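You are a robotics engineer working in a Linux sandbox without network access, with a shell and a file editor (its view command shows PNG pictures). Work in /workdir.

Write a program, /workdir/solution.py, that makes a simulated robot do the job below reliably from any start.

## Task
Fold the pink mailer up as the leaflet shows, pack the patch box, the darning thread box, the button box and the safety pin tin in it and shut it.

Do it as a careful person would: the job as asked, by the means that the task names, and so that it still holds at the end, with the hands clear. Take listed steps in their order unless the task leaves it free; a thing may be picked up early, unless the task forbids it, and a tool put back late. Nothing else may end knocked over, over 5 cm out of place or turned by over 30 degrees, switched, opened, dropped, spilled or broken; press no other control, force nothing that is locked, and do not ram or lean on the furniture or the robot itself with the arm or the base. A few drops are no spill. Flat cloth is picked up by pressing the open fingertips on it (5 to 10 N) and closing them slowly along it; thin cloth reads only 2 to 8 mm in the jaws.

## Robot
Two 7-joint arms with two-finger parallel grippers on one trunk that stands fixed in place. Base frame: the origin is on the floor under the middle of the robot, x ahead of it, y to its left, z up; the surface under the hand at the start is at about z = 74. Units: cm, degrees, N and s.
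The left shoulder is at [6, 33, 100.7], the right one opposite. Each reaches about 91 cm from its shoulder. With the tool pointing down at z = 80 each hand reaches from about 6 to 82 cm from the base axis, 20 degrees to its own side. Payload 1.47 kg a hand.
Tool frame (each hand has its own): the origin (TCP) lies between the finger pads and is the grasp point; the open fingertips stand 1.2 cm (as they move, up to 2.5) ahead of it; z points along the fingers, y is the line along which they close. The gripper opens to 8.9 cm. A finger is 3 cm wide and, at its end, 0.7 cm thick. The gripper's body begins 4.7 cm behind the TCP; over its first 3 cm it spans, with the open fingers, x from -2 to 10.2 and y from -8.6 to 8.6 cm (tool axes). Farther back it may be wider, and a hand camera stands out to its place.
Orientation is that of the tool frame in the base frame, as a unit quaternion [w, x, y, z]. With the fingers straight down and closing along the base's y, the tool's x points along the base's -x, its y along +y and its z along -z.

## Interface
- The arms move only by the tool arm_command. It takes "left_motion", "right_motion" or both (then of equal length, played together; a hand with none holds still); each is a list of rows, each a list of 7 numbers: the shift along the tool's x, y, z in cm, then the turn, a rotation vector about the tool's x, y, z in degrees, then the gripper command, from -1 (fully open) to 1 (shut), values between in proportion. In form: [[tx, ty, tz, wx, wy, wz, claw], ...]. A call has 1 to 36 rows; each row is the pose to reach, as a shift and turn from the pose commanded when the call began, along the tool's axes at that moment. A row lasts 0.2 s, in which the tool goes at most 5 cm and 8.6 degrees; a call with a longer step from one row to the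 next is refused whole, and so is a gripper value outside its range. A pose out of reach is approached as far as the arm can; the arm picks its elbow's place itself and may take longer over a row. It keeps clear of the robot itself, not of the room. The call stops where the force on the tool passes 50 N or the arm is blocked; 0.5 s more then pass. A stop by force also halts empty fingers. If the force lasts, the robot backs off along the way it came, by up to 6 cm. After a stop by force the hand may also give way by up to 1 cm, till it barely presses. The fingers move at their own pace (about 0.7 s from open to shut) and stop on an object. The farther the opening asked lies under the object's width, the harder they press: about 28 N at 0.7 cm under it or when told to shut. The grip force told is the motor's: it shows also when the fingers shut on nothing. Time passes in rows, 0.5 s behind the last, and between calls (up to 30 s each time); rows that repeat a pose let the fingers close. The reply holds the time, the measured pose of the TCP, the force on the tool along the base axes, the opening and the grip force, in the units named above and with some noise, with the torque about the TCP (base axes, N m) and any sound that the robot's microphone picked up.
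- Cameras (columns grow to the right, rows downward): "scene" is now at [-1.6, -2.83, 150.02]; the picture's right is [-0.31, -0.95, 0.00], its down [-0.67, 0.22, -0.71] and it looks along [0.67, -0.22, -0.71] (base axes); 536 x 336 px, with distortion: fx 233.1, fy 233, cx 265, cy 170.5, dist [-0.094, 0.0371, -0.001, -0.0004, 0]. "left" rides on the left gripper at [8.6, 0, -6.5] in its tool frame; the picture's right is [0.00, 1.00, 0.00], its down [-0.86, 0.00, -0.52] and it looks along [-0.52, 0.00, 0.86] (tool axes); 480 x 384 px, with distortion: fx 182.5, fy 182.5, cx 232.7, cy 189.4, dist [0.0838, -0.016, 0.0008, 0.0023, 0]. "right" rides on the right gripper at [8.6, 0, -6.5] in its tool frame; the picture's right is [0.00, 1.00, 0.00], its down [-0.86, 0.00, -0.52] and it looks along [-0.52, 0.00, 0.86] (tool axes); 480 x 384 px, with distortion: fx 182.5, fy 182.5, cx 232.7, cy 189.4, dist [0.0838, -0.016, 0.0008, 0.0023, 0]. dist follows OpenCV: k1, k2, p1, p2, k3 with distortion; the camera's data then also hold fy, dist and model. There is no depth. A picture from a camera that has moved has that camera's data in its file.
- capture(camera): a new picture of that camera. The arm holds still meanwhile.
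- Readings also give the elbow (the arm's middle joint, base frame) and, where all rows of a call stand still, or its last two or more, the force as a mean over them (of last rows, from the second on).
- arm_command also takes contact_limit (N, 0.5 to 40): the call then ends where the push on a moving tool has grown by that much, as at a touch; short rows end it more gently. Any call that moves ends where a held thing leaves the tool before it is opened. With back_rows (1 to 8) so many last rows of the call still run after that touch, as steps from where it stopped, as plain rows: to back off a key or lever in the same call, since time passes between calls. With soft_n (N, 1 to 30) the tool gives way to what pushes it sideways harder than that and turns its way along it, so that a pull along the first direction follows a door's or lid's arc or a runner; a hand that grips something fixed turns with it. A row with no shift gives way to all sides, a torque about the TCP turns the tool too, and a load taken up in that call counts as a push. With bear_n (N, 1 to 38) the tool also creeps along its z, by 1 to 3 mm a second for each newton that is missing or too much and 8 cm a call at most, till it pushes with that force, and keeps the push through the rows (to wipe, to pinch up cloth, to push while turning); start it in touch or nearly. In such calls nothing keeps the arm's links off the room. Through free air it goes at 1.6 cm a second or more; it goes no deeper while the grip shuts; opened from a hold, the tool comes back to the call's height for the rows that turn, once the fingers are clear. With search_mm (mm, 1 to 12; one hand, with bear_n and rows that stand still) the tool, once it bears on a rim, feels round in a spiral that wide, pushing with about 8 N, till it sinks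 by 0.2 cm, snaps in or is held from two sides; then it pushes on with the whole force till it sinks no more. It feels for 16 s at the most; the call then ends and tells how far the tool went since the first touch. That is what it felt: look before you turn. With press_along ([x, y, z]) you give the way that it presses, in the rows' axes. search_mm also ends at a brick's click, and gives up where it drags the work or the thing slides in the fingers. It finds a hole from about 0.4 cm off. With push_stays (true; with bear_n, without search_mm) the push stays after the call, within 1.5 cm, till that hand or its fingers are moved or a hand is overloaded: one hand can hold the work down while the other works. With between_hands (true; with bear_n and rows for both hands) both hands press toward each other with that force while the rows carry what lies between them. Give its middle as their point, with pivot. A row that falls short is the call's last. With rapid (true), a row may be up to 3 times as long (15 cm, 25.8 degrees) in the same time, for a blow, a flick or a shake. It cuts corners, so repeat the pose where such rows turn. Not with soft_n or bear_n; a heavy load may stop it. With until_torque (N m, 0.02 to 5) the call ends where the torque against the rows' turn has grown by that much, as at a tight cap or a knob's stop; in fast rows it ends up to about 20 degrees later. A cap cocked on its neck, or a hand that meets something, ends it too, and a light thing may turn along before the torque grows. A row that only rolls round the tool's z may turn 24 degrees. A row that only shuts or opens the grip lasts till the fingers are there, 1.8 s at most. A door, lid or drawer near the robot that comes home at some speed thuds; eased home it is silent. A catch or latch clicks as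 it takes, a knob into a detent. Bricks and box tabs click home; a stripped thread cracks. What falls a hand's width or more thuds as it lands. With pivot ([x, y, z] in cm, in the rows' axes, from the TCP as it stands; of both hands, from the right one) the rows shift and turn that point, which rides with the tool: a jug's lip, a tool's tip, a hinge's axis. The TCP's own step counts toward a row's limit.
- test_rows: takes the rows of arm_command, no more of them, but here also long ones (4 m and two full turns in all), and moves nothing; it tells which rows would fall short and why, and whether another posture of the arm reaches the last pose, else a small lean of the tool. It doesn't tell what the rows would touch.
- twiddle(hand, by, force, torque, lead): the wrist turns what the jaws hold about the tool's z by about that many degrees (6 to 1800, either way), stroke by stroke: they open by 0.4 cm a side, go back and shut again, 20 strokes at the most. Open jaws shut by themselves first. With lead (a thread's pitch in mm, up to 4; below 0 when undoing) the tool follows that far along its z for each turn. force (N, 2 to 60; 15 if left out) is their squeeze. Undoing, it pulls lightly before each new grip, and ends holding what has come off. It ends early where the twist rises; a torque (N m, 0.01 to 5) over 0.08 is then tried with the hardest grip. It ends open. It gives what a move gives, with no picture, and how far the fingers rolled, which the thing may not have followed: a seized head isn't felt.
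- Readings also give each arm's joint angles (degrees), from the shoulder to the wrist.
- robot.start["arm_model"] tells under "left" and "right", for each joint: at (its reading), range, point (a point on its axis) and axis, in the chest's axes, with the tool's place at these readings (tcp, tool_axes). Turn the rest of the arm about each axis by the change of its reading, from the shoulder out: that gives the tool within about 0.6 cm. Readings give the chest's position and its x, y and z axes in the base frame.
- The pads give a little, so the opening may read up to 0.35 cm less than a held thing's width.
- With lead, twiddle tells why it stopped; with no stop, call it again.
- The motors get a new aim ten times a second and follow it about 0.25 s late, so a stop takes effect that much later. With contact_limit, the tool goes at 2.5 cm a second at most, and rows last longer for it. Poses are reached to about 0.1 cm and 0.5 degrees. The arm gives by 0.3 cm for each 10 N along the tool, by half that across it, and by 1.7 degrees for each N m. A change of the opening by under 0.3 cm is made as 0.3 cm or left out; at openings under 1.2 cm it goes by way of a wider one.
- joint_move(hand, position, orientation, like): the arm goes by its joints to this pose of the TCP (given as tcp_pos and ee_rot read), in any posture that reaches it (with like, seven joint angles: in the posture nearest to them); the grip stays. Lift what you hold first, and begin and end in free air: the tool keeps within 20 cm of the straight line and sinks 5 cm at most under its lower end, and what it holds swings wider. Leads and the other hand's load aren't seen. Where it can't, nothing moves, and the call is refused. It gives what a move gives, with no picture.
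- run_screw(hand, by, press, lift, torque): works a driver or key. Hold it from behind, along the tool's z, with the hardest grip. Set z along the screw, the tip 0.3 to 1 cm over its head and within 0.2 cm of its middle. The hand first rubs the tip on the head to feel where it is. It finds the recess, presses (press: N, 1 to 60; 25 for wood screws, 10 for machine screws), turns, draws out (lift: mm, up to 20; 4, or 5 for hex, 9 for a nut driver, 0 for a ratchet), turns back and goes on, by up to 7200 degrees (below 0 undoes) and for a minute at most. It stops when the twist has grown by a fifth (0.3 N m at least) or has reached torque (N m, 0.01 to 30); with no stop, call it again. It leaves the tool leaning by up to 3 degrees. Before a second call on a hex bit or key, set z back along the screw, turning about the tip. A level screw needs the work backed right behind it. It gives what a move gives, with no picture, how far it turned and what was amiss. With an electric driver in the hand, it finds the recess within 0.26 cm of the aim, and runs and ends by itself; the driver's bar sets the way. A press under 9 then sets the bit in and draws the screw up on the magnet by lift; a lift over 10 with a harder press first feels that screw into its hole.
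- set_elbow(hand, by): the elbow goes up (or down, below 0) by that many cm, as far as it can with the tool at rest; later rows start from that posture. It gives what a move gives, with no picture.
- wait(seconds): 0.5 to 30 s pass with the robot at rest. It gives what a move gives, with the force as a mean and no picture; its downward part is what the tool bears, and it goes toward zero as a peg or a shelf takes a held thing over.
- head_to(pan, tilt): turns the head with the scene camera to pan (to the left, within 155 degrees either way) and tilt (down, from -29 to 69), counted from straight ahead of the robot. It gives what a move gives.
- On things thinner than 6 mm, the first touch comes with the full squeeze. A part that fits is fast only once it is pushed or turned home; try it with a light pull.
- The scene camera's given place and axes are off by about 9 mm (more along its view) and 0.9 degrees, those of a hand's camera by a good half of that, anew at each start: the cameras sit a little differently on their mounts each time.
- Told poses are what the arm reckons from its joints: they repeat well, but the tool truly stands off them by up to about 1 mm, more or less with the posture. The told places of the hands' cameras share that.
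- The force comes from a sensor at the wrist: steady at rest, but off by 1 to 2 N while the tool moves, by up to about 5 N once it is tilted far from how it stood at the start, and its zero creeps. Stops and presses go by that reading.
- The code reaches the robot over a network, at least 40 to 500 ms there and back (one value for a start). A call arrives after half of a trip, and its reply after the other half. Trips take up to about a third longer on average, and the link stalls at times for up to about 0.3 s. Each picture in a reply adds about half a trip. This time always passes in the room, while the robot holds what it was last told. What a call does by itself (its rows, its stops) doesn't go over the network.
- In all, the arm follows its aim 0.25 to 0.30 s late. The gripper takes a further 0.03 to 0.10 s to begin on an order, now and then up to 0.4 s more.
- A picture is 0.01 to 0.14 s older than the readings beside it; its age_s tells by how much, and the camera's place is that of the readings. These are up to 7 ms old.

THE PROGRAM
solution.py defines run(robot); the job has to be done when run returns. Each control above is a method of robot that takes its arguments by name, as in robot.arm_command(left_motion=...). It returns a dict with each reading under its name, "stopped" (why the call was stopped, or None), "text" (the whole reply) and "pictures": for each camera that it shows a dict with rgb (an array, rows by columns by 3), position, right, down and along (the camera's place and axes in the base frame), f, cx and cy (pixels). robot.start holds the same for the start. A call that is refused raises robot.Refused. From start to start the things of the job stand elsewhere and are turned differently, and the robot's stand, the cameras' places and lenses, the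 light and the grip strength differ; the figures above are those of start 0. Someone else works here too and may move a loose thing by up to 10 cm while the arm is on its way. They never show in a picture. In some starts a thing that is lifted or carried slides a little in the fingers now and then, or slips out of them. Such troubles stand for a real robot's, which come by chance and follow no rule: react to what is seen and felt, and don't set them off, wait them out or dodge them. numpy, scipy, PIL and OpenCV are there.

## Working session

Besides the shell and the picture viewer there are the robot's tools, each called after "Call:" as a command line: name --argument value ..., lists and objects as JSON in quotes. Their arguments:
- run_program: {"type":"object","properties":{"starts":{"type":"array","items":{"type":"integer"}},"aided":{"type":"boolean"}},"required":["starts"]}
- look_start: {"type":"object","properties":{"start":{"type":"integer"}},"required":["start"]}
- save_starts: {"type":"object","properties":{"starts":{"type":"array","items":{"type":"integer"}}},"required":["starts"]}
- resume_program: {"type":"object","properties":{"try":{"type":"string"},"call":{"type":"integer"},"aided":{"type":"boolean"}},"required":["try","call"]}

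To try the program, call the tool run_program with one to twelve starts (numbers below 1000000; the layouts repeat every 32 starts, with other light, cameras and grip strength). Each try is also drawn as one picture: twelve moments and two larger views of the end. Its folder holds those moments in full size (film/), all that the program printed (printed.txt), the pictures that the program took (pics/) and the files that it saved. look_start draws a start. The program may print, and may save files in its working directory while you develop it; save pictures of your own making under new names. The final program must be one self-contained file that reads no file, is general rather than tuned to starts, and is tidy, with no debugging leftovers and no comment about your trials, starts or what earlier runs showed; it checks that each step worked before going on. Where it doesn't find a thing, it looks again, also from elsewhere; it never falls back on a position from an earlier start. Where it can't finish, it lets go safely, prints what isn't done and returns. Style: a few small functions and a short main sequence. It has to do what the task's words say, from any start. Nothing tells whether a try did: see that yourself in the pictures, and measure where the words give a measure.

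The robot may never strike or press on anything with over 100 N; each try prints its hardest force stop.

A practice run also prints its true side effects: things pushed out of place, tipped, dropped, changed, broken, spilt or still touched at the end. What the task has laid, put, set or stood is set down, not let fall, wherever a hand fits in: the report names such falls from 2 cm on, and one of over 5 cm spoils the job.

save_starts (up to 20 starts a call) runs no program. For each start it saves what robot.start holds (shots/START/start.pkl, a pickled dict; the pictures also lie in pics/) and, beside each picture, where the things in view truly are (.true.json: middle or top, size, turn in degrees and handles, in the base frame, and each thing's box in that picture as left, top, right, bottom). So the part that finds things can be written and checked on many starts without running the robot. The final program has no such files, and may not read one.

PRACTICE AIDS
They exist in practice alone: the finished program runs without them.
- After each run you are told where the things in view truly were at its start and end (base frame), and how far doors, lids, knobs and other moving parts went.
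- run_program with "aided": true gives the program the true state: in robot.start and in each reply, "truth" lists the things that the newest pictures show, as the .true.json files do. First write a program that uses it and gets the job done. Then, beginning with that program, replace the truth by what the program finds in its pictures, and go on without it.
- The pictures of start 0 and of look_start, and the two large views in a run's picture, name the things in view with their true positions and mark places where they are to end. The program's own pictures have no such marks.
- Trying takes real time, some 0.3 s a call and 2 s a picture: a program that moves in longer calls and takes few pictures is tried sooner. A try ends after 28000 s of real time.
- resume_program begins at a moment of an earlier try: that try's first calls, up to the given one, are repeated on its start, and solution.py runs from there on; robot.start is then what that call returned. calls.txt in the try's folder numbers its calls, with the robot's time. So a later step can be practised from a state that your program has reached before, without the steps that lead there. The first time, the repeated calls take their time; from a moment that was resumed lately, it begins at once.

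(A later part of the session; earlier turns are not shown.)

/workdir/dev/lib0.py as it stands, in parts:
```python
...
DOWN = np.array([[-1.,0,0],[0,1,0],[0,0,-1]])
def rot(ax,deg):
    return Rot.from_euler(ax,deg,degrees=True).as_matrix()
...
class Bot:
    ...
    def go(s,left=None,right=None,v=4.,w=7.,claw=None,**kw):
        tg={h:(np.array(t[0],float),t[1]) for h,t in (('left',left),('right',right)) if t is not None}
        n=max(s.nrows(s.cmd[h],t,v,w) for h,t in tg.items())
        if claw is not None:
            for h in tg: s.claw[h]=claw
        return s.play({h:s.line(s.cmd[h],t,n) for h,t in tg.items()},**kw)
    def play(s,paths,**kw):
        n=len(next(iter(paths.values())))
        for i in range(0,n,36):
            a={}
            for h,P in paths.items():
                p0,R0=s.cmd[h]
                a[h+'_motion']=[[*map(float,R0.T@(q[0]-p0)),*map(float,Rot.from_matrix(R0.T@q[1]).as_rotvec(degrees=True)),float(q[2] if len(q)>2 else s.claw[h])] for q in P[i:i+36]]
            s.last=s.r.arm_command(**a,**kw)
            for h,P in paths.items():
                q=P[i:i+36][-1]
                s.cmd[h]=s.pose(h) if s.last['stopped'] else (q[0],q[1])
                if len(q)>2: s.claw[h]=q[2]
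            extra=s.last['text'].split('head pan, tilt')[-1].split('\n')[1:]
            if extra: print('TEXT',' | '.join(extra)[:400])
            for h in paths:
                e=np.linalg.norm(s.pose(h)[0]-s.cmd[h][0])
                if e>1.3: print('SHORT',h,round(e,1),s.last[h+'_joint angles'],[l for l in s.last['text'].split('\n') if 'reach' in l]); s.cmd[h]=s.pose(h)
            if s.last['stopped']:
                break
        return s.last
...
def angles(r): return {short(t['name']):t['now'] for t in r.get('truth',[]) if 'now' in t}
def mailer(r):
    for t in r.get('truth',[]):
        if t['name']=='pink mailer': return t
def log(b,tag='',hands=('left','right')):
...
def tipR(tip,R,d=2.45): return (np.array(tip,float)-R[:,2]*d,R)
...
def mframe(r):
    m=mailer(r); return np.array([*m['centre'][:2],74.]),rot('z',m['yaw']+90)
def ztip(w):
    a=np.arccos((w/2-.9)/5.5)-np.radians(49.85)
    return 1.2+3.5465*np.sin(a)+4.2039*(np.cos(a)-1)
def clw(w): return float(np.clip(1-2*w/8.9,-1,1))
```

Call:
run_program --starts '[26]' --aided true

```text
start 26: the program ran to its end; ended at 134 s after 92 calls; force stops 1, the hardest at 50 N; side effects: kit mailer is still touched; picture: runs/017_start26/film.png
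truly, at the start (base frame, cm): pink mailer middle [51.8, 16.8, 74.1], turned -148.0 degrees; patch box middle [54.8, 40.2, 74.8], turned -117.0 degrees; pink mailer inside top [52.0, 16.4, 74.3], turned -148.0 degrees; darning thread box middle [46.1, -29.1, 74.8], turned 55.0 degrees; button box middle [41.2, 49.2, 74.8], turned -132.0 degrees; safety pin tin middle [57.7, -25.0, 74.8], turned -22.0 degrees; pink mailer right lid wing middle [51.8, -4.1, 74.1], turned to 0.0 degrees (shut 90.0, open 0.0); pink mailer right back ear middle [46.9, 3.3, 74.1], turned to 0.0 degrees (shut 90.0, open 0.0); pink mailer right inner wall middle [33.6, 5.4, 74.1], turned to 0.0 degrees (shut 90.0, open 0.0); pink mailer right wall top middle [37.1, 7.6, 74.1], turned to 0.0 degrees (shut 90.0, open 0.0); pink mailer lid middle [61.2, 1.6, 74.1], turned to -0.0 degrees (shut 90.0, open 0.0); pink mailer tuck flap middle [65.7, -5.6, 74.1], turned to -0.0 degrees (shut 90.0, open 0.0); pink mailer right outer wall middle [40.6, 9.8, 74.1], turned to -0.0 degrees (shut 90.0, open 0.0); pink mailer right front ear middle [37.6, 18.3, 74.1], turned to -0.0 degrees (shut 90.0, open 0.0); pink mailer back wall middle [56.6, 9.1, 74.1], turned to -0.0 degrees (shut 90.0, open 0.0); pink mailer front wall middle [47.1, 24.4, 74.1], turned to 0.0 degrees (shut 90.0, open 0.0)
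truly, at the end (base frame, cm): pink mailer middle [53.9, 14.4, 74.1], turned -152.0 degrees; patch box middle [54.8, 40.2, 74.8], turned -117.0 degrees; pink mailer inside top [54.1, 14.1, 74.3], turned -152.0 degrees; darning thread box middle [46.1, -29.1, 74.8], turned 55.0 degrees; button box middle [41.2, 49.2, 74.8], turned -132.0 degrees; safety pin tin middle [57.7, -25.0, 74.8], turned -22.0 degrees; pink mailer front wall middle [49.8, 22.4, 74.2], turned to 0.8 degrees (shut 90.0, open 0.0); pink mailer right front ear middle [39.8, 17.0, 74.2], turned to 0.3 degrees (shut 90.0, open 0.0); pink mailer right outer wall middle [42.2, 8.3, 74.2], turned to 0.1 degrees (shut 90.0, open 0.0); pink mailer back wall middle [58.1, 6.5, 74.2], turned to -0.0 degrees (shut 90.0, open 0.0); pink mailer right wall top middle [38.5, 6.3, 74.2], turned to -0.1 degrees (shut 90.0, open 0.0); pink mailer right back ear middle [48.1, 1.3, 74.2], turned to 0.3 degrees (shut 90.0, open 0.0); pink mailer left front ear middle [59.8, 27.5, 74.2], turned to 0.0 degrees (shut 90.0, open 0.0); pink mailer left outer wall middle [65.6, 20.6, 74.2], turned to 0.1 degrees (shut 90.0, open 0.0); pink mailer right inner wall middle [34.9, 4.4, 74.2], turned to -0.1 degrees (shut 90.0, open 0.0); pink mailer left back ear middle [68.0, 11.8, 74.2], turned to 0.0 degrees (shut 90.0, open 0.0)
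truly, parts that move: pink mailer right lid wing turns from 90 (shut) to 0 (open) degrees: 0 at the start, 0 to 0 on the way, 0 at the end; pink mailer right back ear turns from 90 (shut) to 0 (open) degrees: 0 at the start, 0 to 0.3 on the way, 0.3 at the end; pink mailer right inner wall turns from 90 (shut) to 0 (open) degrees: 0 at the start, -0.2 to 0 on the way, -0.1 at the end; pink mailer right wall top turns from 90 (shut) to 0 (open) degrees: 0 at the start, -0.2 to 0 on the way, -0.1 at the end; pink mailer lid turns from 90 (shut) to 0 (open) degrees: -0 at the start, -0 to -0 on the way, -0 at the end; pink mailer tuck flap turns from 90 (shut) to 0 (open) degrees: -0 at the start, -0 to -0 on the way, -0 at the end; pink mailer right outer wall turns from 90 (shut) to 0 (open) degrees: -0 at the start, -0 to 0.6 on the way, 0.1 at the end; pink mailer right front ear turns from 90 (shut) to 0 (open) degrees: -0 at the start, -0 to 0.3 on the way, 0.3 at the end
press    L[43.86 25.25 78.46] F[-0.2  0.   0. ] R[48.63 16.51 76.42] F[-3.2 -5.  16.3]  M[51.9, 16.8, 74.1] -148.0 0
6 0.6 4.5 [0.0 -0.5 3.2] [0.0 -10.8 5.2] [0.9 -8.3 0.2] [3.8 -8.3 -0.5] [8.0 -8.2 -0.9] [7.2 -7.2 -0.2] [6.4 -8.4 -0.4] [7.2 -8.8 -0.8] [11.6 -11.7 -0.1]
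0 0.6 4.5 [0.1 -0.2 1.8] [0.0 -10.2 4.5] [1.1 -9.1 -0.2] [3.9 -10.7 -0.4] [8.5 -10.2 -0.8] [3.7 -9.3 0.8] [3.5 -11.4 0.4] [3.9 -10.2 -0.3] [3.6 -12.9 0.6]
6 0.35 4.5 [0.5 -0.5 1.7] [0.5 -6.9 1.9] [1.7 -6.3 -0.3] [4.4 -7.1 -0.7] [9.0 -6.9 -1.2] [8.2 -5.8 -0.1] [8.1 -8.6 -0.7] [8.3 -8.7 -0.6] [14.3 -11.4 0.3]
0 0.35 4.5 [0.9 -6.4 14.8] [0.7 -19.3 18.1] [0.6 -18.2 13.9] [0.6 -16.8 7.2] [0.6 -9.4 4.4] [0.6 0.4 0.2] [0.6 0.0 0.1] [0.6 0.6 0.5] [0.6 0.4 0.4]
0 0.6 3 [0.6 -11.1 21.8] [0.7 -23.5 25.1] [0.7 -22.2 20.0] [0.7 -20.6 14.4] [0.7 -18.1 5.9] [0.7 -5.0 4.2] [0.7 0.6 0.4] [0.7 0.4 0.4] [0.7 0.5 0.3]
3 0.6 3 [0.7 -10.8 21.6] [0.7 -23.8 25.4] [0.7 -21.7 19.6] [0.7 -20.0 13.5] [0.7 -15.3 6.8] [0.7 0.8 0.6] [0.6 0.7 0.1] [0.6 0.8 0.4] [0.6 0.9 0.4]
15 0.6 4.5 [0.6 -0.7 2.4] [0.5 -10.4 3.7] [1.7 -9.7 0.1] [5.0 -10.1 -0.1] [9.4 -8.8 -0.3] [9.3 -9.0 0.5] [8.6 -8.7 -0.3] [11.0 -6.0 -0.2] [15.7 -10.8 0.5]
TEXT stops so far: 1, the hardest at 50 N | stopped in row 8 (left hand): the force on the tool passed its limit at 50 N (the readings are from after the stop) (hand on the other arm); the commanded pose is now the measured one
TEXT stops so far: 1, the hardest at 50 N
TEXT stops so far: 1, the hardest at 50 N
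TEXT stops so far: 1, the hardest at 50 N
TEXT stops so far: 1, the hardest at 50 N
TEXT stops so far: 1, the hardest at 50 N
TEXT stops so far: 1, the hardest at 50 N
TEXT stops so far: 1, the hardest at 50 N
0 0.9 4.5 [2.0 -9.7 20.8] [0.4 -0.0 -0.5] [0.9 -12.8 16.2] [0.9 -10.8 10.6] [0.9 -8.7 2.4] [0.9 -2.1 2.1] [0.9 0.7 -0.3] [0.9 0.7 0.1] [0.8 0.9 0.2]
TEXT stops so far: 1, the hardest at 50 N
```

```bash
cd /workdir; sed -i "s/if extra: print('TEXT'/extra=[x for x in extra if not x.startswith('stops so far')]\n            if extra: print('TEXT'/" dev/lib0.py; cat > dev/e4.py <<'E'
def run(robot):
    b=Bot(robot); M,Q=mframe(b.last)
    R0=rot('z',90)@DOWN
    def at(x,z,lean=4.5,yaw=15,roll=0,w=5,ox=1.5):
        R=Q@rot('y',-lean)@rot('z',yaw)@R0@rot('y',roll)
        return (M+Q@[x,-4,z]-R@[ox,w/2,ztip(w)],R,clw(w))
    Rh=Q@rot('y',40)@rot('z',90)@DOWN
    b.go(right=tipR(M+Q@[-3,-3,13],Rh),left=at(-13.6,10),claw=1)
    b.go(left=at(-13.6,2),claw=clw(5));b.go(right=tipR(M+Q@[-3,-3,2],Rh))
    b.go(right=tipR(M+Q@[-3,-3,-.8],Rh),v=.2); log(b,'press')
    def meas(a):
        F=Q.T@b.last['left_contact_force']; T=Q.T@b.last['left_torque']*100; p=Q.T@(np.array(b.last['left_tcp_pos'])-mailer(b.last)['centre'])-[-5.13,0,0]
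        print(a,F,'tq %.1f'%(-(T+np.cross(p,F))[1]),angles(b.last).get('fW'),mailer(b.last)['centre'],mailer(b.last)['tilt'],b.last['left_width'])
    b.go(left=at(-13.6,0),v=.3); meas('table'); b.go(left=at(-12.3,0),v=.2); meas('pre')
    P=[at(-12.3+z*z/15,z) for z in (.15,.3,.5,.7,.9,1.1,1.3)]+[at(-12.2,1.3,roll=r) for r in (5,10,15)]+[at(-12.2,1.3,l,15*(35-l)/30,15) for l in (10,15,20,25,30,35)]+[at(x,1.3,35,0,15) for x in np.arange(-11.9,-10.9,.3)]
    b.play({'left':P}); meas('up')
    if angles(b.last)['fW']<8: return
    def pt(a,w=.3,r=4.7,dz=0):
        t=np.radians(a); o=.15
        return at(-5.13-r*np.cos(t)-o*np.sin(t),.15+dz+r*np.sin(t)-o*np.cos(t),90-a,0,0,w)
    b.go(left=pt(40,5,5.5),v=.3,w=2); meas('40')
    b.go(left=pt(40,5),v=.3,w=2); meas('40')
    b.play({'left':[pt(40,w) for w in np.linspace(5,.3,10)]}); b.go(left=pt(40),claw=1); meas('grip')
    b.go(right=tipR(M+Q@[-1,-3,3],Rh)); b.go(right=tipR(M+Q@[25,-20,20],Rh)); meas('free')
    cur=40
    for a in [45,60,50,40,30,45,60,75,90,80,70,60,50,70,90,105,120,110,100,90,80,70,90,120,135,120,110,100,90,80,70,60,80]:
        n=int(np.ceil(abs(a-cur)/4)); b.play({'left':[pt(q)[:2] for q in np.linspace(cur,a,n+1)[1:]]+[pt(a)[:2]]*4}); cur=a
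        if b.last['stopped']: break
        meas(a)
    b.go(left=b.cmd['left'],claw=-1)
    for i in range(3):
        b.last=robot.wait(seconds=10); log(b,'rel',[])
E
cat dev/lib0.py dev/e4.py > solution.py
```

```text
(no output)
```

Call:
run_program --starts '[26]' --aided true

```text
start 26: the program ran to its end; ended at 18 s after 7 calls; force stops 0; side effects: kit mailer is still touched; picture: runs/018_start26/film.png
truly, at the start (base frame, cm): pink mailer middle [51.8, 16.8, 74.1], turned -148.0 degrees; patch box middle [54.8, 40.2, 74.8], turned -117.0 degrees; pink mailer inside top [52.0, 16.4, 74.3], turned -148.0 degrees; darning thread box middle [46.1, -29.1, 74.8], turned 55.0 degrees; button box middle [41.2, 49.2, 74.8], turned -132.0 degrees; safety pin tin middle [57.7, -25.0, 74.8], turned -22.0 degrees; pink mailer right lid wing middle [51.8, -4.1, 74.1], turned to 0.0 degrees (shut 90.0, open 0.0); pink mailer right back ear middle [46.9, 3.3, 74.1], turned to 0.0 degrees (shut 90.0, open 0.0); pink mailer right inner wall middle [33.6, 5.4, 74.1], turned to 0.0 degrees (shut 90.0, open 0.0); pink mailer right wall top middle [37.1, 7.6, 74.1], turned to 0.0 degrees (shut 90.0, open 0.0); pink mailer lid middle [61.2, 1.6, 74.1], turned to -0.0 degrees (shut 90.0, open 0.0); pink mailer tuck flap middle [65.7, -5.6, 74.1], turned to -0.0 degrees (shut 90.0, open 0.0); pink mailer right outer wall middle [40.6, 9.8, 74.1], turned to -0.0 degrees (shut 90.0, open 0.0); pink mailer right front ear middle [37.6, 18.3, 74.1], turned to -0.0 degrees (shut 90.0, open 0.0); pink mailer back wall middle [56.6, 9.1, 74.1], turned to -0.0 degrees (shut 90.0, open 0.0); pink mailer front wall middle [47.1, 24.4, 74.1], turned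 to 0.0 degrees (shut 90.0, open 0.0)
truly, at the end (base frame, cm): pink mailer middle [51.9, 16.9, 74.1], turned -148.0 degrees; patch box middle [54.8, 40.2, 74.8], turned -117.0 degrees; pink mailer inside top [52.2, 16.5, 74.3], turned -148.0 degrees; darning thread box middle [46.1, -29.1, 74.8], turned 55.0 degrees; button box middle [41.2, 49.2, 74.8], turned -132.0 degrees; safety pin tin middle [57.7, -25.0, 74.8], turned -22.0 degrees; pink mailer front wall middle [47.2, 24.5, 74.1], turned to 0.0 degrees (shut 90.0, open 0.0); pink mailer right front ear middle [37.7, 18.4, 74.1], turned to 0.0 degrees (shut 90.0, open 0.0); pink mailer right outer wall middle [40.7, 9.9, 74.1], turned to 0.0 degrees (shut 90.0, open 0.0); pink mailer back wall middle [56.7, 9.2, 74.1], turned to -0.0 degrees (shut 90.0, open 0.0); pink mailer right back ear middle [47.0, 3.4, 74.1], turned to 0.0 degrees (shut 90.0, open 0.0); pink mailer left front ear middle [56.9, 30.3, 74.2], turned to 0.0 degrees (shut 90.0, open 0.0); pink mailer right wall top middle [37.2, 7.7, 74.2], turned to -0.0 degrees (shut 90.0, open 0.0); pink mailer left outer wall middle [63.2, 23.8, 74.1], turned to 0.0 degrees (shut 90.0, open 0.0); pink mailer left back ear middle [66.2, 15.3, 74.2], turned to 0.0 degrees (shut 90.0, open 0.0); pink mailer right inner wall middle [33.7, 5.6, 74.2], turned to -0.0 degrees (shut 90.0, open 0.0)
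truly, parts that move: pink mailer right lid wing turns from 90 (shut) to 0 (open) degrees: 0 at the start, 0 to 0 on the way, 0 at the end; pink mailer right back ear turns from 90 (shut) to 0 (open) degrees: 0 at the start, 0 to 0 on the way, 0 at the end; pink mailer right inner wall turns from 90 (shut) to 0 (open) degrees: 0 at the start, 0 to 0 on the way, -0 at the end; pink mailer right wall top turns from 90 (shut) to 0 (open) degrees: 0 at the start, 0 to 0 on the way, -0 at the end; pink mailer lid turns from 90 (shut) to 0 (open) degrees: -0 at the start, -0 to -0 on the way, -0 at the end; pink mailer tuck flap turns from 90 (shut) to 0 (open) degrees: -0 at the start, -0 to -0 on the way, -0 at the end; pink mailer right outer wall turns from 90 (shut) to 0 (open) degrees: -0 at the start, -0 to -0 on the way, 0 at the end; pink mailer right front ear turns from 90 (shut) to 0 (open) degrees: -0 at the start, -0 to -0 on the way, 0 at the end
SHORT right 1.4 [-4.1, 73.3, 61.0, 86.1, -24.2, 43.9, -167.3] []
press    L[43.95 25.69 78.43] F[-0.2  0.   0. ] R[48.62 16.53 76.42] F[-3.9 -6.7 19.8]  M[51.9, 16.9, 74.1] -148.0 0
table [-0.87 -0.64  3.3 ] tq -28.8 0.0 [51.9, 16.9, 74.1] 0 4.99
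pre [-8.4   1.47  6.3 ] tq -45.6 0.0 [51.9, 16.9, 74.1] 0 5.18
up [ 0.06 -0.28  0.3 ] tq -4.9 0.0 [51.9, 16.9, 74.1] 0 4.96
```

```bash
cd /workdir; cat >> dev/lib0.py <<'E'
def press(b,h,N,**kw):
    """lasting vertical push"""
    for i in range(6):
        F=b.last[h+'_contact_force'][2]
        if F>N-3: break
        p,R=b.cmd[h]; b.play({h:[(p+[0,0,-min(.6,(N-F)/30)],R)]*3})
E
sed -i 's/if e>1.3:/if e>2.5:/' dev/lib0.py
python3 - <<'E'
s=open('dev/e4.py').read()
s=s.replace("M+Q@[-3,-3,13]","M+Q@[.5,-3,13]").replace("M+Q@[-3,-3,2]","M+Q@[.5,-3,2]").replace("M+Q@[-3,-3,-.8],Rh),v=.2);","M+Q@[.5,-3,.3],Rh),v=.2); press(b,'right',28);").replace("M+Q@[-1,-3,3]","M+Q@[2,-3,3]")
s=s.replace("""    b.play({'left':P}); meas('up')
""","""    for i in (0,7,10,16):
        b.play({'left':P[i:{0:7,7:10,10:16,16:99}[i]]}); meas('up')
""")
open('dev/e4.py','w').write(s)
E
cat dev/lib0.py dev/e4.py > solution.py
```

```text
(no output)
```

Call:
run_program --starts '[26]' --aided true

```text
start 26: the program ran to its end; ended at 24 s after 14 calls; force stops 0; side effects: kit mailer is still touched; picture: runs/019_start26/film.png
truly, at the start (base frame, cm): pink mailer middle [51.8, 16.8, 74.1], turned -148.0 degrees; patch box middle [54.8, 40.2, 74.8], turned -117.0 degrees; pink mailer inside top [52.0, 16.4, 74.3], turned -148.0 degrees; darning thread box middle [46.1, -29.1, 74.8], turned 55.0 degrees; button box middle [41.2, 49.2, 74.8], turned -132.0 degrees; safety pin tin middle [57.7, -25.0, 74.8], turned -22.0 degrees; pink mailer right lid wing middle [51.8, -4.1, 74.1], turned to 0.0 degrees (shut 90.0, open 0.0); pink mailer right back ear middle [46.9, 3.3, 74.1], turned to 0.0 degrees (shut 90.0, open 0.0); pink mailer right inner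 wall middle [33.6, 5.4, 74.1], turned to 0.0 degrees (shut 90.0, open 0.0); pink mailer right wall top middle [37.1, 7.6, 74.1], turned to 0.0 degrees (shut 90.0, open 0.0); pink mailer lid middle [61.2, 1.6, 74.1], turned to -0.0 degrees (shut 90.0, open 0.0); pink mailer tuck flap middle [65.7, -5.6, 74.1], turned to -0.0 degrees (shut 90.0, open 0.0); pink mailer right outer wall middle [40.6, 9.8, 74.1], turned to -0.0 degrees (shut 90.0, open 0.0); pink mailer right front ear middle [37.6, 18.3, 74.1], turned to -0.0 degrees (shut 90.0, open 0.0); pink mailer back wall middle [56.6, 9.1, 74.1], turned to -0.0 degrees (shut 90.0, open 0.0); pink mailer front wall middle [47.1, 24.4, 74.1], turned to 0.0 degrees (shut 90.0, open 0.0)
truly, at the end (base frame, cm): pink mailer middle [51.9, 16.9, 74.1], turned -148.0 degrees; patch box middle [54.8, 40.2, 74.8], turned -117.0 degrees; pink mailer inside top [52.1, 16.6, 74.3], turned -148.0 degrees; darning thread box middle [46.1, -29.1, 74.8], turned 55.0 degrees; button box middle [41.2, 49.2, 74.8], turned -132.0 degrees; safety pin tin middle [57.7, -25.0, 74.8], turned -22.0 degrees; pink mailer front wall middle [47.2, 24.6, 74.1], turned to 0.0 degrees (shut 90.0, open 0.0); pink mailer back wall middle [56.7, 9.3, 74.1], turned to 0.0 degrees (shut 90.0, open 0.0); pink mailer right front ear middle [37.7, 18.5, 74.2], turned to 0.0 degrees (shut 90.0, open 0.0); pink mailer right outer wall middle [40.7, 10.0, 74.2], turned to 0.0 degrees (shut 90.0, open 0.0); pink mailer right back ear middle [47.0, 3.5, 74.2], turned to 0.0 degrees (shut 90.0, open 0.0); pink mailer left front ear middle [56.8, 30.4, 74.2], turned to 0.0 degrees (shut 90.0, open 0.0); pink mailer right wall top middle [37.2, 7.8, 74.2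], turned to -0.0 degrees (shut 90.0, open 0.0); pink mailer left back ear middle [66.2, 15.4, 74.2], turned to 0.0 degrees (shut 90.0, open 0.0); pink mailer lid middle [61.3, 1.8, 74.2], turned to -0.0 degrees (shut 90.0, open 0.0); pink mailer left outer wall middle [63.1, 23.9, 74.2], turned to 0.0 degrees (shut 90.0, open 0.0)
truly, parts that move: pink mailer right lid wing turns from 90 (shut) to 0 (open) degrees: 0 at the start, 0 to 0 on the way, 0 at the end; pink mailer right back ear turns from 90 (shut) to 0 (open) degrees: 0 at the start, 0 to 0 on the way, 0 at the end; pink mailer right inner wall turns from 90 (shut) to 0 (open) degrees: 0 at the start, 0 to 0 on the way, 0 at the end; pink mailer right wall top turns from 90 (shut) to 0 (open) degrees: 0 at the start, 0 to 0 on the way, -0 at the end; pink mailer lid turns from 90 (shut) to 0 (open) degrees: -0 at the start, -0 to -0 on the way, -0 at the end; pink mailer tuck flap turns from 90 (shut) to 0 (open) degrees: -0 at the start, -0 to -0 on the way, -0 at the end; pink mailer right outer wall turns from 90 (shut) to 0 (open) degrees: -0 at the start, -0 to -0 on the way, 0 at the end; pink mailer right front ear turns from 90 (shut) to 0 (open) degrees: -0 at the start, -0 to -0 on the way, 0 at the end
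press    L[43.95 25.65 78.43] F[ 0.  -0.1 -0.1] R[50.58 13.59 76.42] F[-4.8 -8.8 26. ]  M[51.9, 16.9, 74.1] -148.0 0
table [-0.56 -0.71  2.  ] tq -16.0 0.1 [51.9, 16.9, 74.1] 0 4.99
pre [-8.67  0.47  6.6 ] tq -48.5 -0.0 [51.9, 16.9, 74.1] 0 5.18
up [-8.37  1.7  -0.9 ] tq 22.3 8.1 [51.9, 16.9, 74.1] 0 5.15
up [0.36 0.01 0.  ] tq -6.1 0.0 [51.9, 16.9, 74.1] 0 4.96
up [ 0.08 -0.05  0.1 ] tq -3.8 0.0 [51.9, 16.9, 74.1] 0 4.96
up [ 0.08 -0.05  0.3 ] tq -4.3 0.0 [51.9, 16.9, 74.1] 0 4.96
```

```bash
cd /workdir; ls; ls dev tmp runs; cat dev/lib0.py; echo ------; cat dev/e4.py
```

```text
dev
pics
runs
shots
solution.py
start0
tmp
dev:
e1.py
e2.py
e3.py
e4.py
lib0.py
mont.py

runs:
002_start1
004_start31
005_start31
006_start31
007_start31
008_start31
009_start31
010_start31
011_start31
012_start31
013_start31
014_start31
015_start26
016_start26
017_start26
018_start26
019_start26

tmp:
a.png
b.png
e3b.py
geo.py
m.png
o.png
ortho.py
s0.png
import numpy as np, cv2, pickle
from scipy.spatial.transform import Rotation as Rot
np.set_printoptions(precision=2, suppress=True, linewidth=200)
DOWN = np.array([[-1.,0,0],[0,1,0],[0,0,-1]])
def rot(ax,deg):
    return Rot.from_euler(ax,deg,degrees=True).as_matrix()
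def q2R(q): return Rot.from_quat([q[1],q[2],q[3],q[0]]).as_matrix()
def R2q(R):
    q=Rot.from_matrix(R).as_quat(); return [q[3],q[0],q[1],q[2]]
class Bot:
    def __init__(s,robot):
        s.r=robot; s.last=robot.start; s.cmd={}; s.claw={}
        for h in ('left','right'):
            s.cmd[h]=s.pose(h); s.claw[h]=float(np.clip(1-2*s.last[h+'_width']/8.9,-1,1))
    def pose(s,h): return np.array(s.last[h+'_tcp_pos'],float), q2R(s.last[h+'_ee_rot'])
    def line(s,a,b,n):
        rv=Rot.from_matrix(a[1].T@b[1]).as_rotvec()
        return [(a[0]+(b[0]-a[0])*t, a[1]@Rot.from_rotvec(rv*t).as_matrix()) for t in np.arange(1,n+1)/n]
    def nrows(s,a,b,v,w):
        return int(max(1,np.ceil(max(np.linalg.norm(a[0]-b[0])/v, np.degrees(Rot.from_matrix(a[1].T@b[1]).magnitude())/w))))
    def go(s,left=None,right=None,v=4.,w=7.,claw=None,**kw):
        tg={h:(np.array(t[0],float),t[1]) for h,t in (('left',left),('right',right)) if t is not None}
        n=max(s.nrows(s.cmd[h],t,v,w) for h,t in tg.items())
        if claw is not None:
            for h in tg: s.claw[h]=claw
        return s.play({h:s.line(s.cmd[h],t,n) for h,t in tg.items()},**kw)
    def play(s,paths,**kw):
        n=len(next(iter(paths.values())))
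        for i in range(0,n,36):
            a={}
            for h,P in paths.items():
                p0,R0=s.cmd[h]
                a[h+'_motion']=[[*map(float,R0.T@(q[0]-p0)),*map(float,Rot.from_matrix(R0.T@q[1]).as_rotvec(degrees=True)),float(q[2] if len(q)>2 else s.claw[h])] for q in P[i:i+36]]
            s.last=s.r.arm_command(**a,**kw)
            for h,P in paths.items():
                q=P[i:i+36][-1]
                s.cmd[h]=s.pose(h) if s.last['stopped'] else (q[0],q[1])
                if len(q)>2: s.claw[h]=q[2]
            extra=s.last['text'].split('head pan, tilt')[-1].split('\n')[1:]
            extra=[x for x in extra if not x.startswith('stops so far')]
            if extra: print('TEXT',' | '.join(extra)[:400])
            for h in paths:
                e=np.linalg.norm(s.pose(h)[0]-s.cmd[h][0])
                if e>2.5: print('SHORT',h,round(e,1),s.last[h+'_joint angles'],[l for l in s.last['text'].split('\n') if 'reach' in l]); s.cmd[h]=s.pose(h)
            if s.last['stopped']:
                break
        return s.last
    def cap(s,c):
        r=s.r.capture(camera=c); return r['pictures'][c]
SH={'left':'L','right':'R','front':'f','back':'b','ear':'E','wall':'W','inner':'i','outer':'o','top':'t','lid':'l','wing':'G','tuck':'T','flap':''}
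def short(n): return ''.join(SH[w] for w in n.split()[2:])
def angles(r): return {short(t['name']):t['now'] for t in r.get('truth',[]) if 'now' in t}
def mailer(r):
    for t in r.get('truth',[]):
        if t['name']=='pink mailer': return t
def log(b,tag='',hands=('left','right')):
    r=b.last; m=mailer(r)
    s=f"{tag:8s}"
    for h in hands: s+=f" {h[0].upper()}{np.array(r[h+'_tcp_pos'])} F{np.array(r[h+'_contact_force'])}"
    s+=' '+' '.join(f'{k}={v:.0f}' for k,v in sorted(angles(r).items()) if abs(v)>.5)
    if m: s+=f" M{m['centre']} {m['yaw']} {m['tilt']}"
    for l in r['text'].split('\n'):
        if 'sound' in l or 'hear' in l: s+=' '+l
    print(s)
def tipR(tip,R,d=2.45): return (np.array(tip,float)-R[:,2]*d,R)
class Arm:
    def __init__(s,m,chest=(0,0,100.7)):
        s.q0=np.array(m['at']); s.lim=np.array(m['range']); s.P=np.array(m['point'])+chest; s.A=np.array(m['axis']); s.A/=np.linalg.norm(s.A,axis=1)[:,None]
        s.tcp=np.array(m['tcp'])+chest; s.R=Rot.from_matrix(np.array(m['tool_axes']).T).as_matrix()
    def fk(s,q):
        Rs=Rot.from_rotvec(s.A*np.radians(np.asarray(q)-s.q0)[:,None]).as_matrix()
        R=np.eye(3); t=np.zeros(3); P=[];A=[]
        for i in range(7):
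            P.append(R@s.P[i]+t); A.append(R@s.A[i])
            t=t+R@(s.P[i]-Rs[i]@s.P[i]); R=R@Rs[i]
        return R@s.tcp+t,R@s.R,np.array(P),np.array(A)
    def ik(s,pose,q,pref=None,it=80):
        q=np.array(q,float)
        for i in range(it):
            p,R,P,A=s.fk(q)
            e=np.r_[(pose[0]-p)/30,Rot.from_matrix(pose[1]@R.T).as_rotvec()]
            J=np.vstack([np.cross(A,p-P).T/30,A.T]); Ji=J.T@np.linalg.inv(J@J.T+1e-4*np.eye(6))
            d=Ji@e
            if pref is not None and i<it-10: d+=(np.eye(7)-Ji@J)@np.radians(pref-q)*.3
            d*=min(1,.4/max(abs(d).max(),1e-9)); q=np.clip(q+np.degrees(d),s.lim[:,0]+2,s.lim[:,1]-2)
            if abs(d).max()<1e-4: break
        return q,np.linalg.norm(e)*30
def jmove(b,h,pose,like=None):
    kw={} if like is None else {'like':[float(x) for x in like]}
    b.last=b.r.joint_move(hand=h,position=[float(x) for x in pose[0]],orientation=[float(x) for x in R2q(pose[1])],**kw)
    b.cmd[h]=(np.array(pose[0],float),pose[1]); print('jm',h,b.last[h+'_joint angles'],b.last['stopped'] or '',np.linalg.norm(b.pose(h)[0]-pose[0]).round(2))
def mframe(r):
    m=mailer(r); return np.array([*m['centre'][:2],74.]),rot('z',m['yaw']+90)
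def ztip(w):
    a=np.arccos((w/2-.9)/5.5)-np.radians(49.85)
    return 1.2+3.5465*np.sin(a)+4.2039*(np.cos(a)-1)
def clw(w): return float(np.clip(1-2*w/8.9,-1,1))
def press(b,h,N,**kw):
    """lasting vertical push"""
    for i in range(6):
        F=b.last[h+'_contact_force'][2]
        if F>N-3: break
        p,R=b.cmd[h]; b.play({h:[(p+[0,0,-min(.6,(N-F)/30)],R)]*3})
------
def run(robot):
    b=Bot(robot); M,Q=mframe(b.last)
    R0=rot('z',90)@DOWN
    def at(x,z,lean=4.5,yaw=15,roll=0,w=5,ox=1.5):
        R=Q@rot('y',-lean)@rot('z',yaw)@R0@rot('y',roll)
        return (M+Q@[x,-4,z]-R@[ox,w/2,ztip(w)],R,clw(w))
    Rh=Q@rot('y',40)@rot('z',90)@DOWN
    b.go(right=tipR(M+Q@[.5,-3,13],Rh),left=at(-13.6,10),claw=1)
    b.go(left=at(-13.6,2),claw=clw(5));b.go(right=tipR(M+Q@[.5,-3,2],Rh))
    b.go(right=tipR(M+Q@[.5,-3,.3],Rh),v=.2); press(b,'right',28); log(b,'press')
    def meas(a):
        F=Q.T@b.last['left_contact_force']; T=Q.T@b.last['left_torque']*100; p=Q.T@(np.array(b.last['left_tcp_pos'])-mailer(b.last)['centre'])-[-5.13,0,0]
        print(a,F,'tq %.1f'%(-(T+np.cross(p,F))[1]),angles(b.last).get('fW'),mailer(b.last)['centre'],mailer(b.last)['tilt'],b.last['left_width'])
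    b.go(left=at(-13.6,0),v=.3); meas('table'); b.go(left=at(-12.3,0),v=.2); meas('pre')
    P=[at(-12.3+z*z/15,z) for z in (.15,.3,.5,.7,.9,1.1,1.3)]+[at(-12.2,1.3,roll=r) for r in (5,10,15)]+[at(-12.2,1.3,l,15*(35-l)/30,15) for l in (10,15,20,25,30,35)]+[at(x,1.3,35,0,15) for x in np.arange(-11.9,-10.9,.3)]
    for i in (0,7,10,16):
        b.play({'left':P[i:{0:7,7:10,10:16,16:99}[i]]}); meas('up')
    if angles(b.last)['fW']<8: return
    def pt(a,w=.3,r=4.7,dz=0):
        t=np.radians(a); o=.15
        return at(-5.13-r*np.cos(t)-o*np.sin(t),.15+dz+r*np.sin(t)-o*np.cos(t),90-a,0,0,w)
    b.go(left=pt(40,5,5.5),v=.3,w=2); meas('40')
    b.go(left=pt(40,5),v=.3,w=2); meas('40')
    b.play({'left':[pt(40,w) for w in np.linspace(5,.3,10)]}); b.go(left=pt(40),claw=1); meas('grip')
    b.go(right=tipR(M+Q@[2,-3,3],Rh)); b.go(right=tipR(M+Q@[25,-20,20],Rh)); meas('free')
    cur=40
    for a in [45,60,50,40,30,45,60,75,90,80,70,60,50,70,90,105,120,110,100,90,80,70,90,120,135,120,110,100,90,80,70,60,80]:
        n=int(np.ceil(abs(a-cur)/4)); b.play({'left':[pt(q)[:2] for q in np.linspace(cur,a,n+1)[1:]]+[pt(a)[:2]]*4}); cur=a
        if b.last['stopped']: break
        meas(a)
    b.go(left=b.cmd['left'],claw=-1)
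    for i in range(3):
        b.last=robot.wait(seconds=10); log(b,'rel',[])
```

View /workdir/start0/pics/000_scene.png

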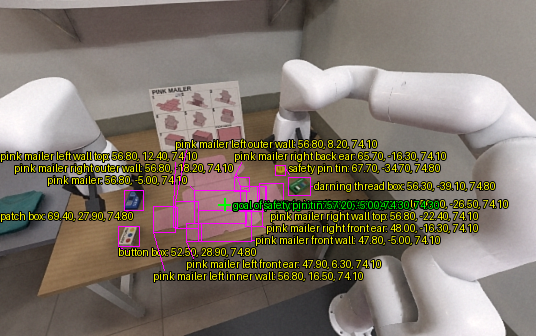

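```bash
cd /workdir; cat > dev/e5.py <<'EOF'
def run(robot):
    b=Bot(robot); M,Q=mframe(b.last)
    R0=rot('z',90)@DOWN
    def at(x,z,lean=4.5,yaw=15,roll=0,w=5,ox=1.5):
        R=Q@rot('y',-lean)@rot('z',yaw)@R0@rot('y',roll)
        return (M+Q@[x,-4,z]-R@[ox,w/2,ztip(w)],R,clw(w))
    Rh=Q@rot('y',20)@rot('z',90)@DOWN
    HX=10
    b.go(right=tipR(M+Q@[HX,-3,13],Rh),left=at(-13.6,10),claw=1)
    b.go(left=at(-13.6,2),claw=clw(5));b.go(right=tipR(M+Q@[HX,-3,2],Rh))
    b.go(right=tipR(M+Q@[HX,-3,.3],Rh),v=.2); press(b,'right',22); log(b,'press')
    def meas(a):
        F=Q.T@b.last['left_contact_force']; T=Q.T@b.last['left_torque']*100; p=Q.T@(np.array(b.last['left_tcp_pos'])-mailer(b.last)['centre'])-[-5.13,0,0]
        A=angles(b.last)
        print(a,F,'tq %.1f'%(-(T+np.cross(p,F))[1]),A.get('fW'),A.get('bW'),mailer(b.last)['centre'],mailer(b.last)['tilt'],b.last['left_width'])
    b.go(left=at(-13.6,0),v=.3); meas('table'); b.go(left=at(-12.4,0),v=.2); meas('pre')
    P=[at(-12.4+z*z/40,z) for z in (.15,.3,.5,.7,.9,1.1,1.3)]+[at(-12.35,1.3,roll=r) for r in (5,10,15)]+[at(-12.35,1.3,l,15*(35-l)/30,15) for l in (10,15,20,25,30,35)]+[at(x,1.3,35,0,15) for x in np.arange(-12.1,-10.9,.3)]
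    for i in (0,7,10,16):
        b.play({'left':P[i:{0:7,7:10,10:16,16:99}[i]]}); meas('up')
    if mailer(b.last)['tilt']<1.5: return
    b.go(left=at(-10.8,2.5,45,0,0),v=.3,w=2); meas('45')
    b.go(right=tipR(M+Q@[HX,-3,3],Rh)); Rh=Q@rot('y',40)@rot('z',90)@DOWN
    b.go(right=tipR(M+Q@[1.5,-3,3],Rh)); b.go(right=tipR(M+Q@[1.5,-3,.3],Rh),v=.3); press(b,'right',22); meas('hold')
    M,Q=mframe(b.last)
    def pt(a,w=.3,r=4.7,dz=0):
        t=np.radians(a); o=.15
        return at(-5.13-r*np.cos(t)-o*np.sin(t),.15+dz+r*np.sin(t)-o*np.cos(t),90-a,0,0,w)
    b.go(left=pt(40,5,5.5),v=.3,w=2); meas('40')
    b.go(left=pt(40,5),v=.3,w=2); meas('40')
    b.play({'left':[pt(40,w) for w in np.linspace(5,.3,10)]}); b.go(left=pt(40),claw=1); meas('grip')
    b.go(right=tipR(M+Q@[3,-3,3],Rh)); b.go(right=tipR(M+Q@[25,-20,20],Rh)); meas('free')
    cur=40
    for a in [45,60,50,40,60,75,90,80,70,60,50,70,90,105,120,110,100,90,80,70,90,120,135,120,110,100,90,80,70,60,80]:
        n=int(np.ceil(abs(a-cur)/4)); b.play({'left':[pt(q)[:2] for q in np.linspace(cur,a,n+1)[1:]]+[pt(a)[:2]]*4}); cur=a
        if b.last['stopped']: break
        meas(a)
    b.go(left=b.cmd['left'],claw=-1)
    for i in range(3):
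        b.last=robot.wait(seconds=10); log(b,'rel',[])
EOF
cat dev/lib0.py dev/e5.py > solution.py
```

```text
(no output)
```

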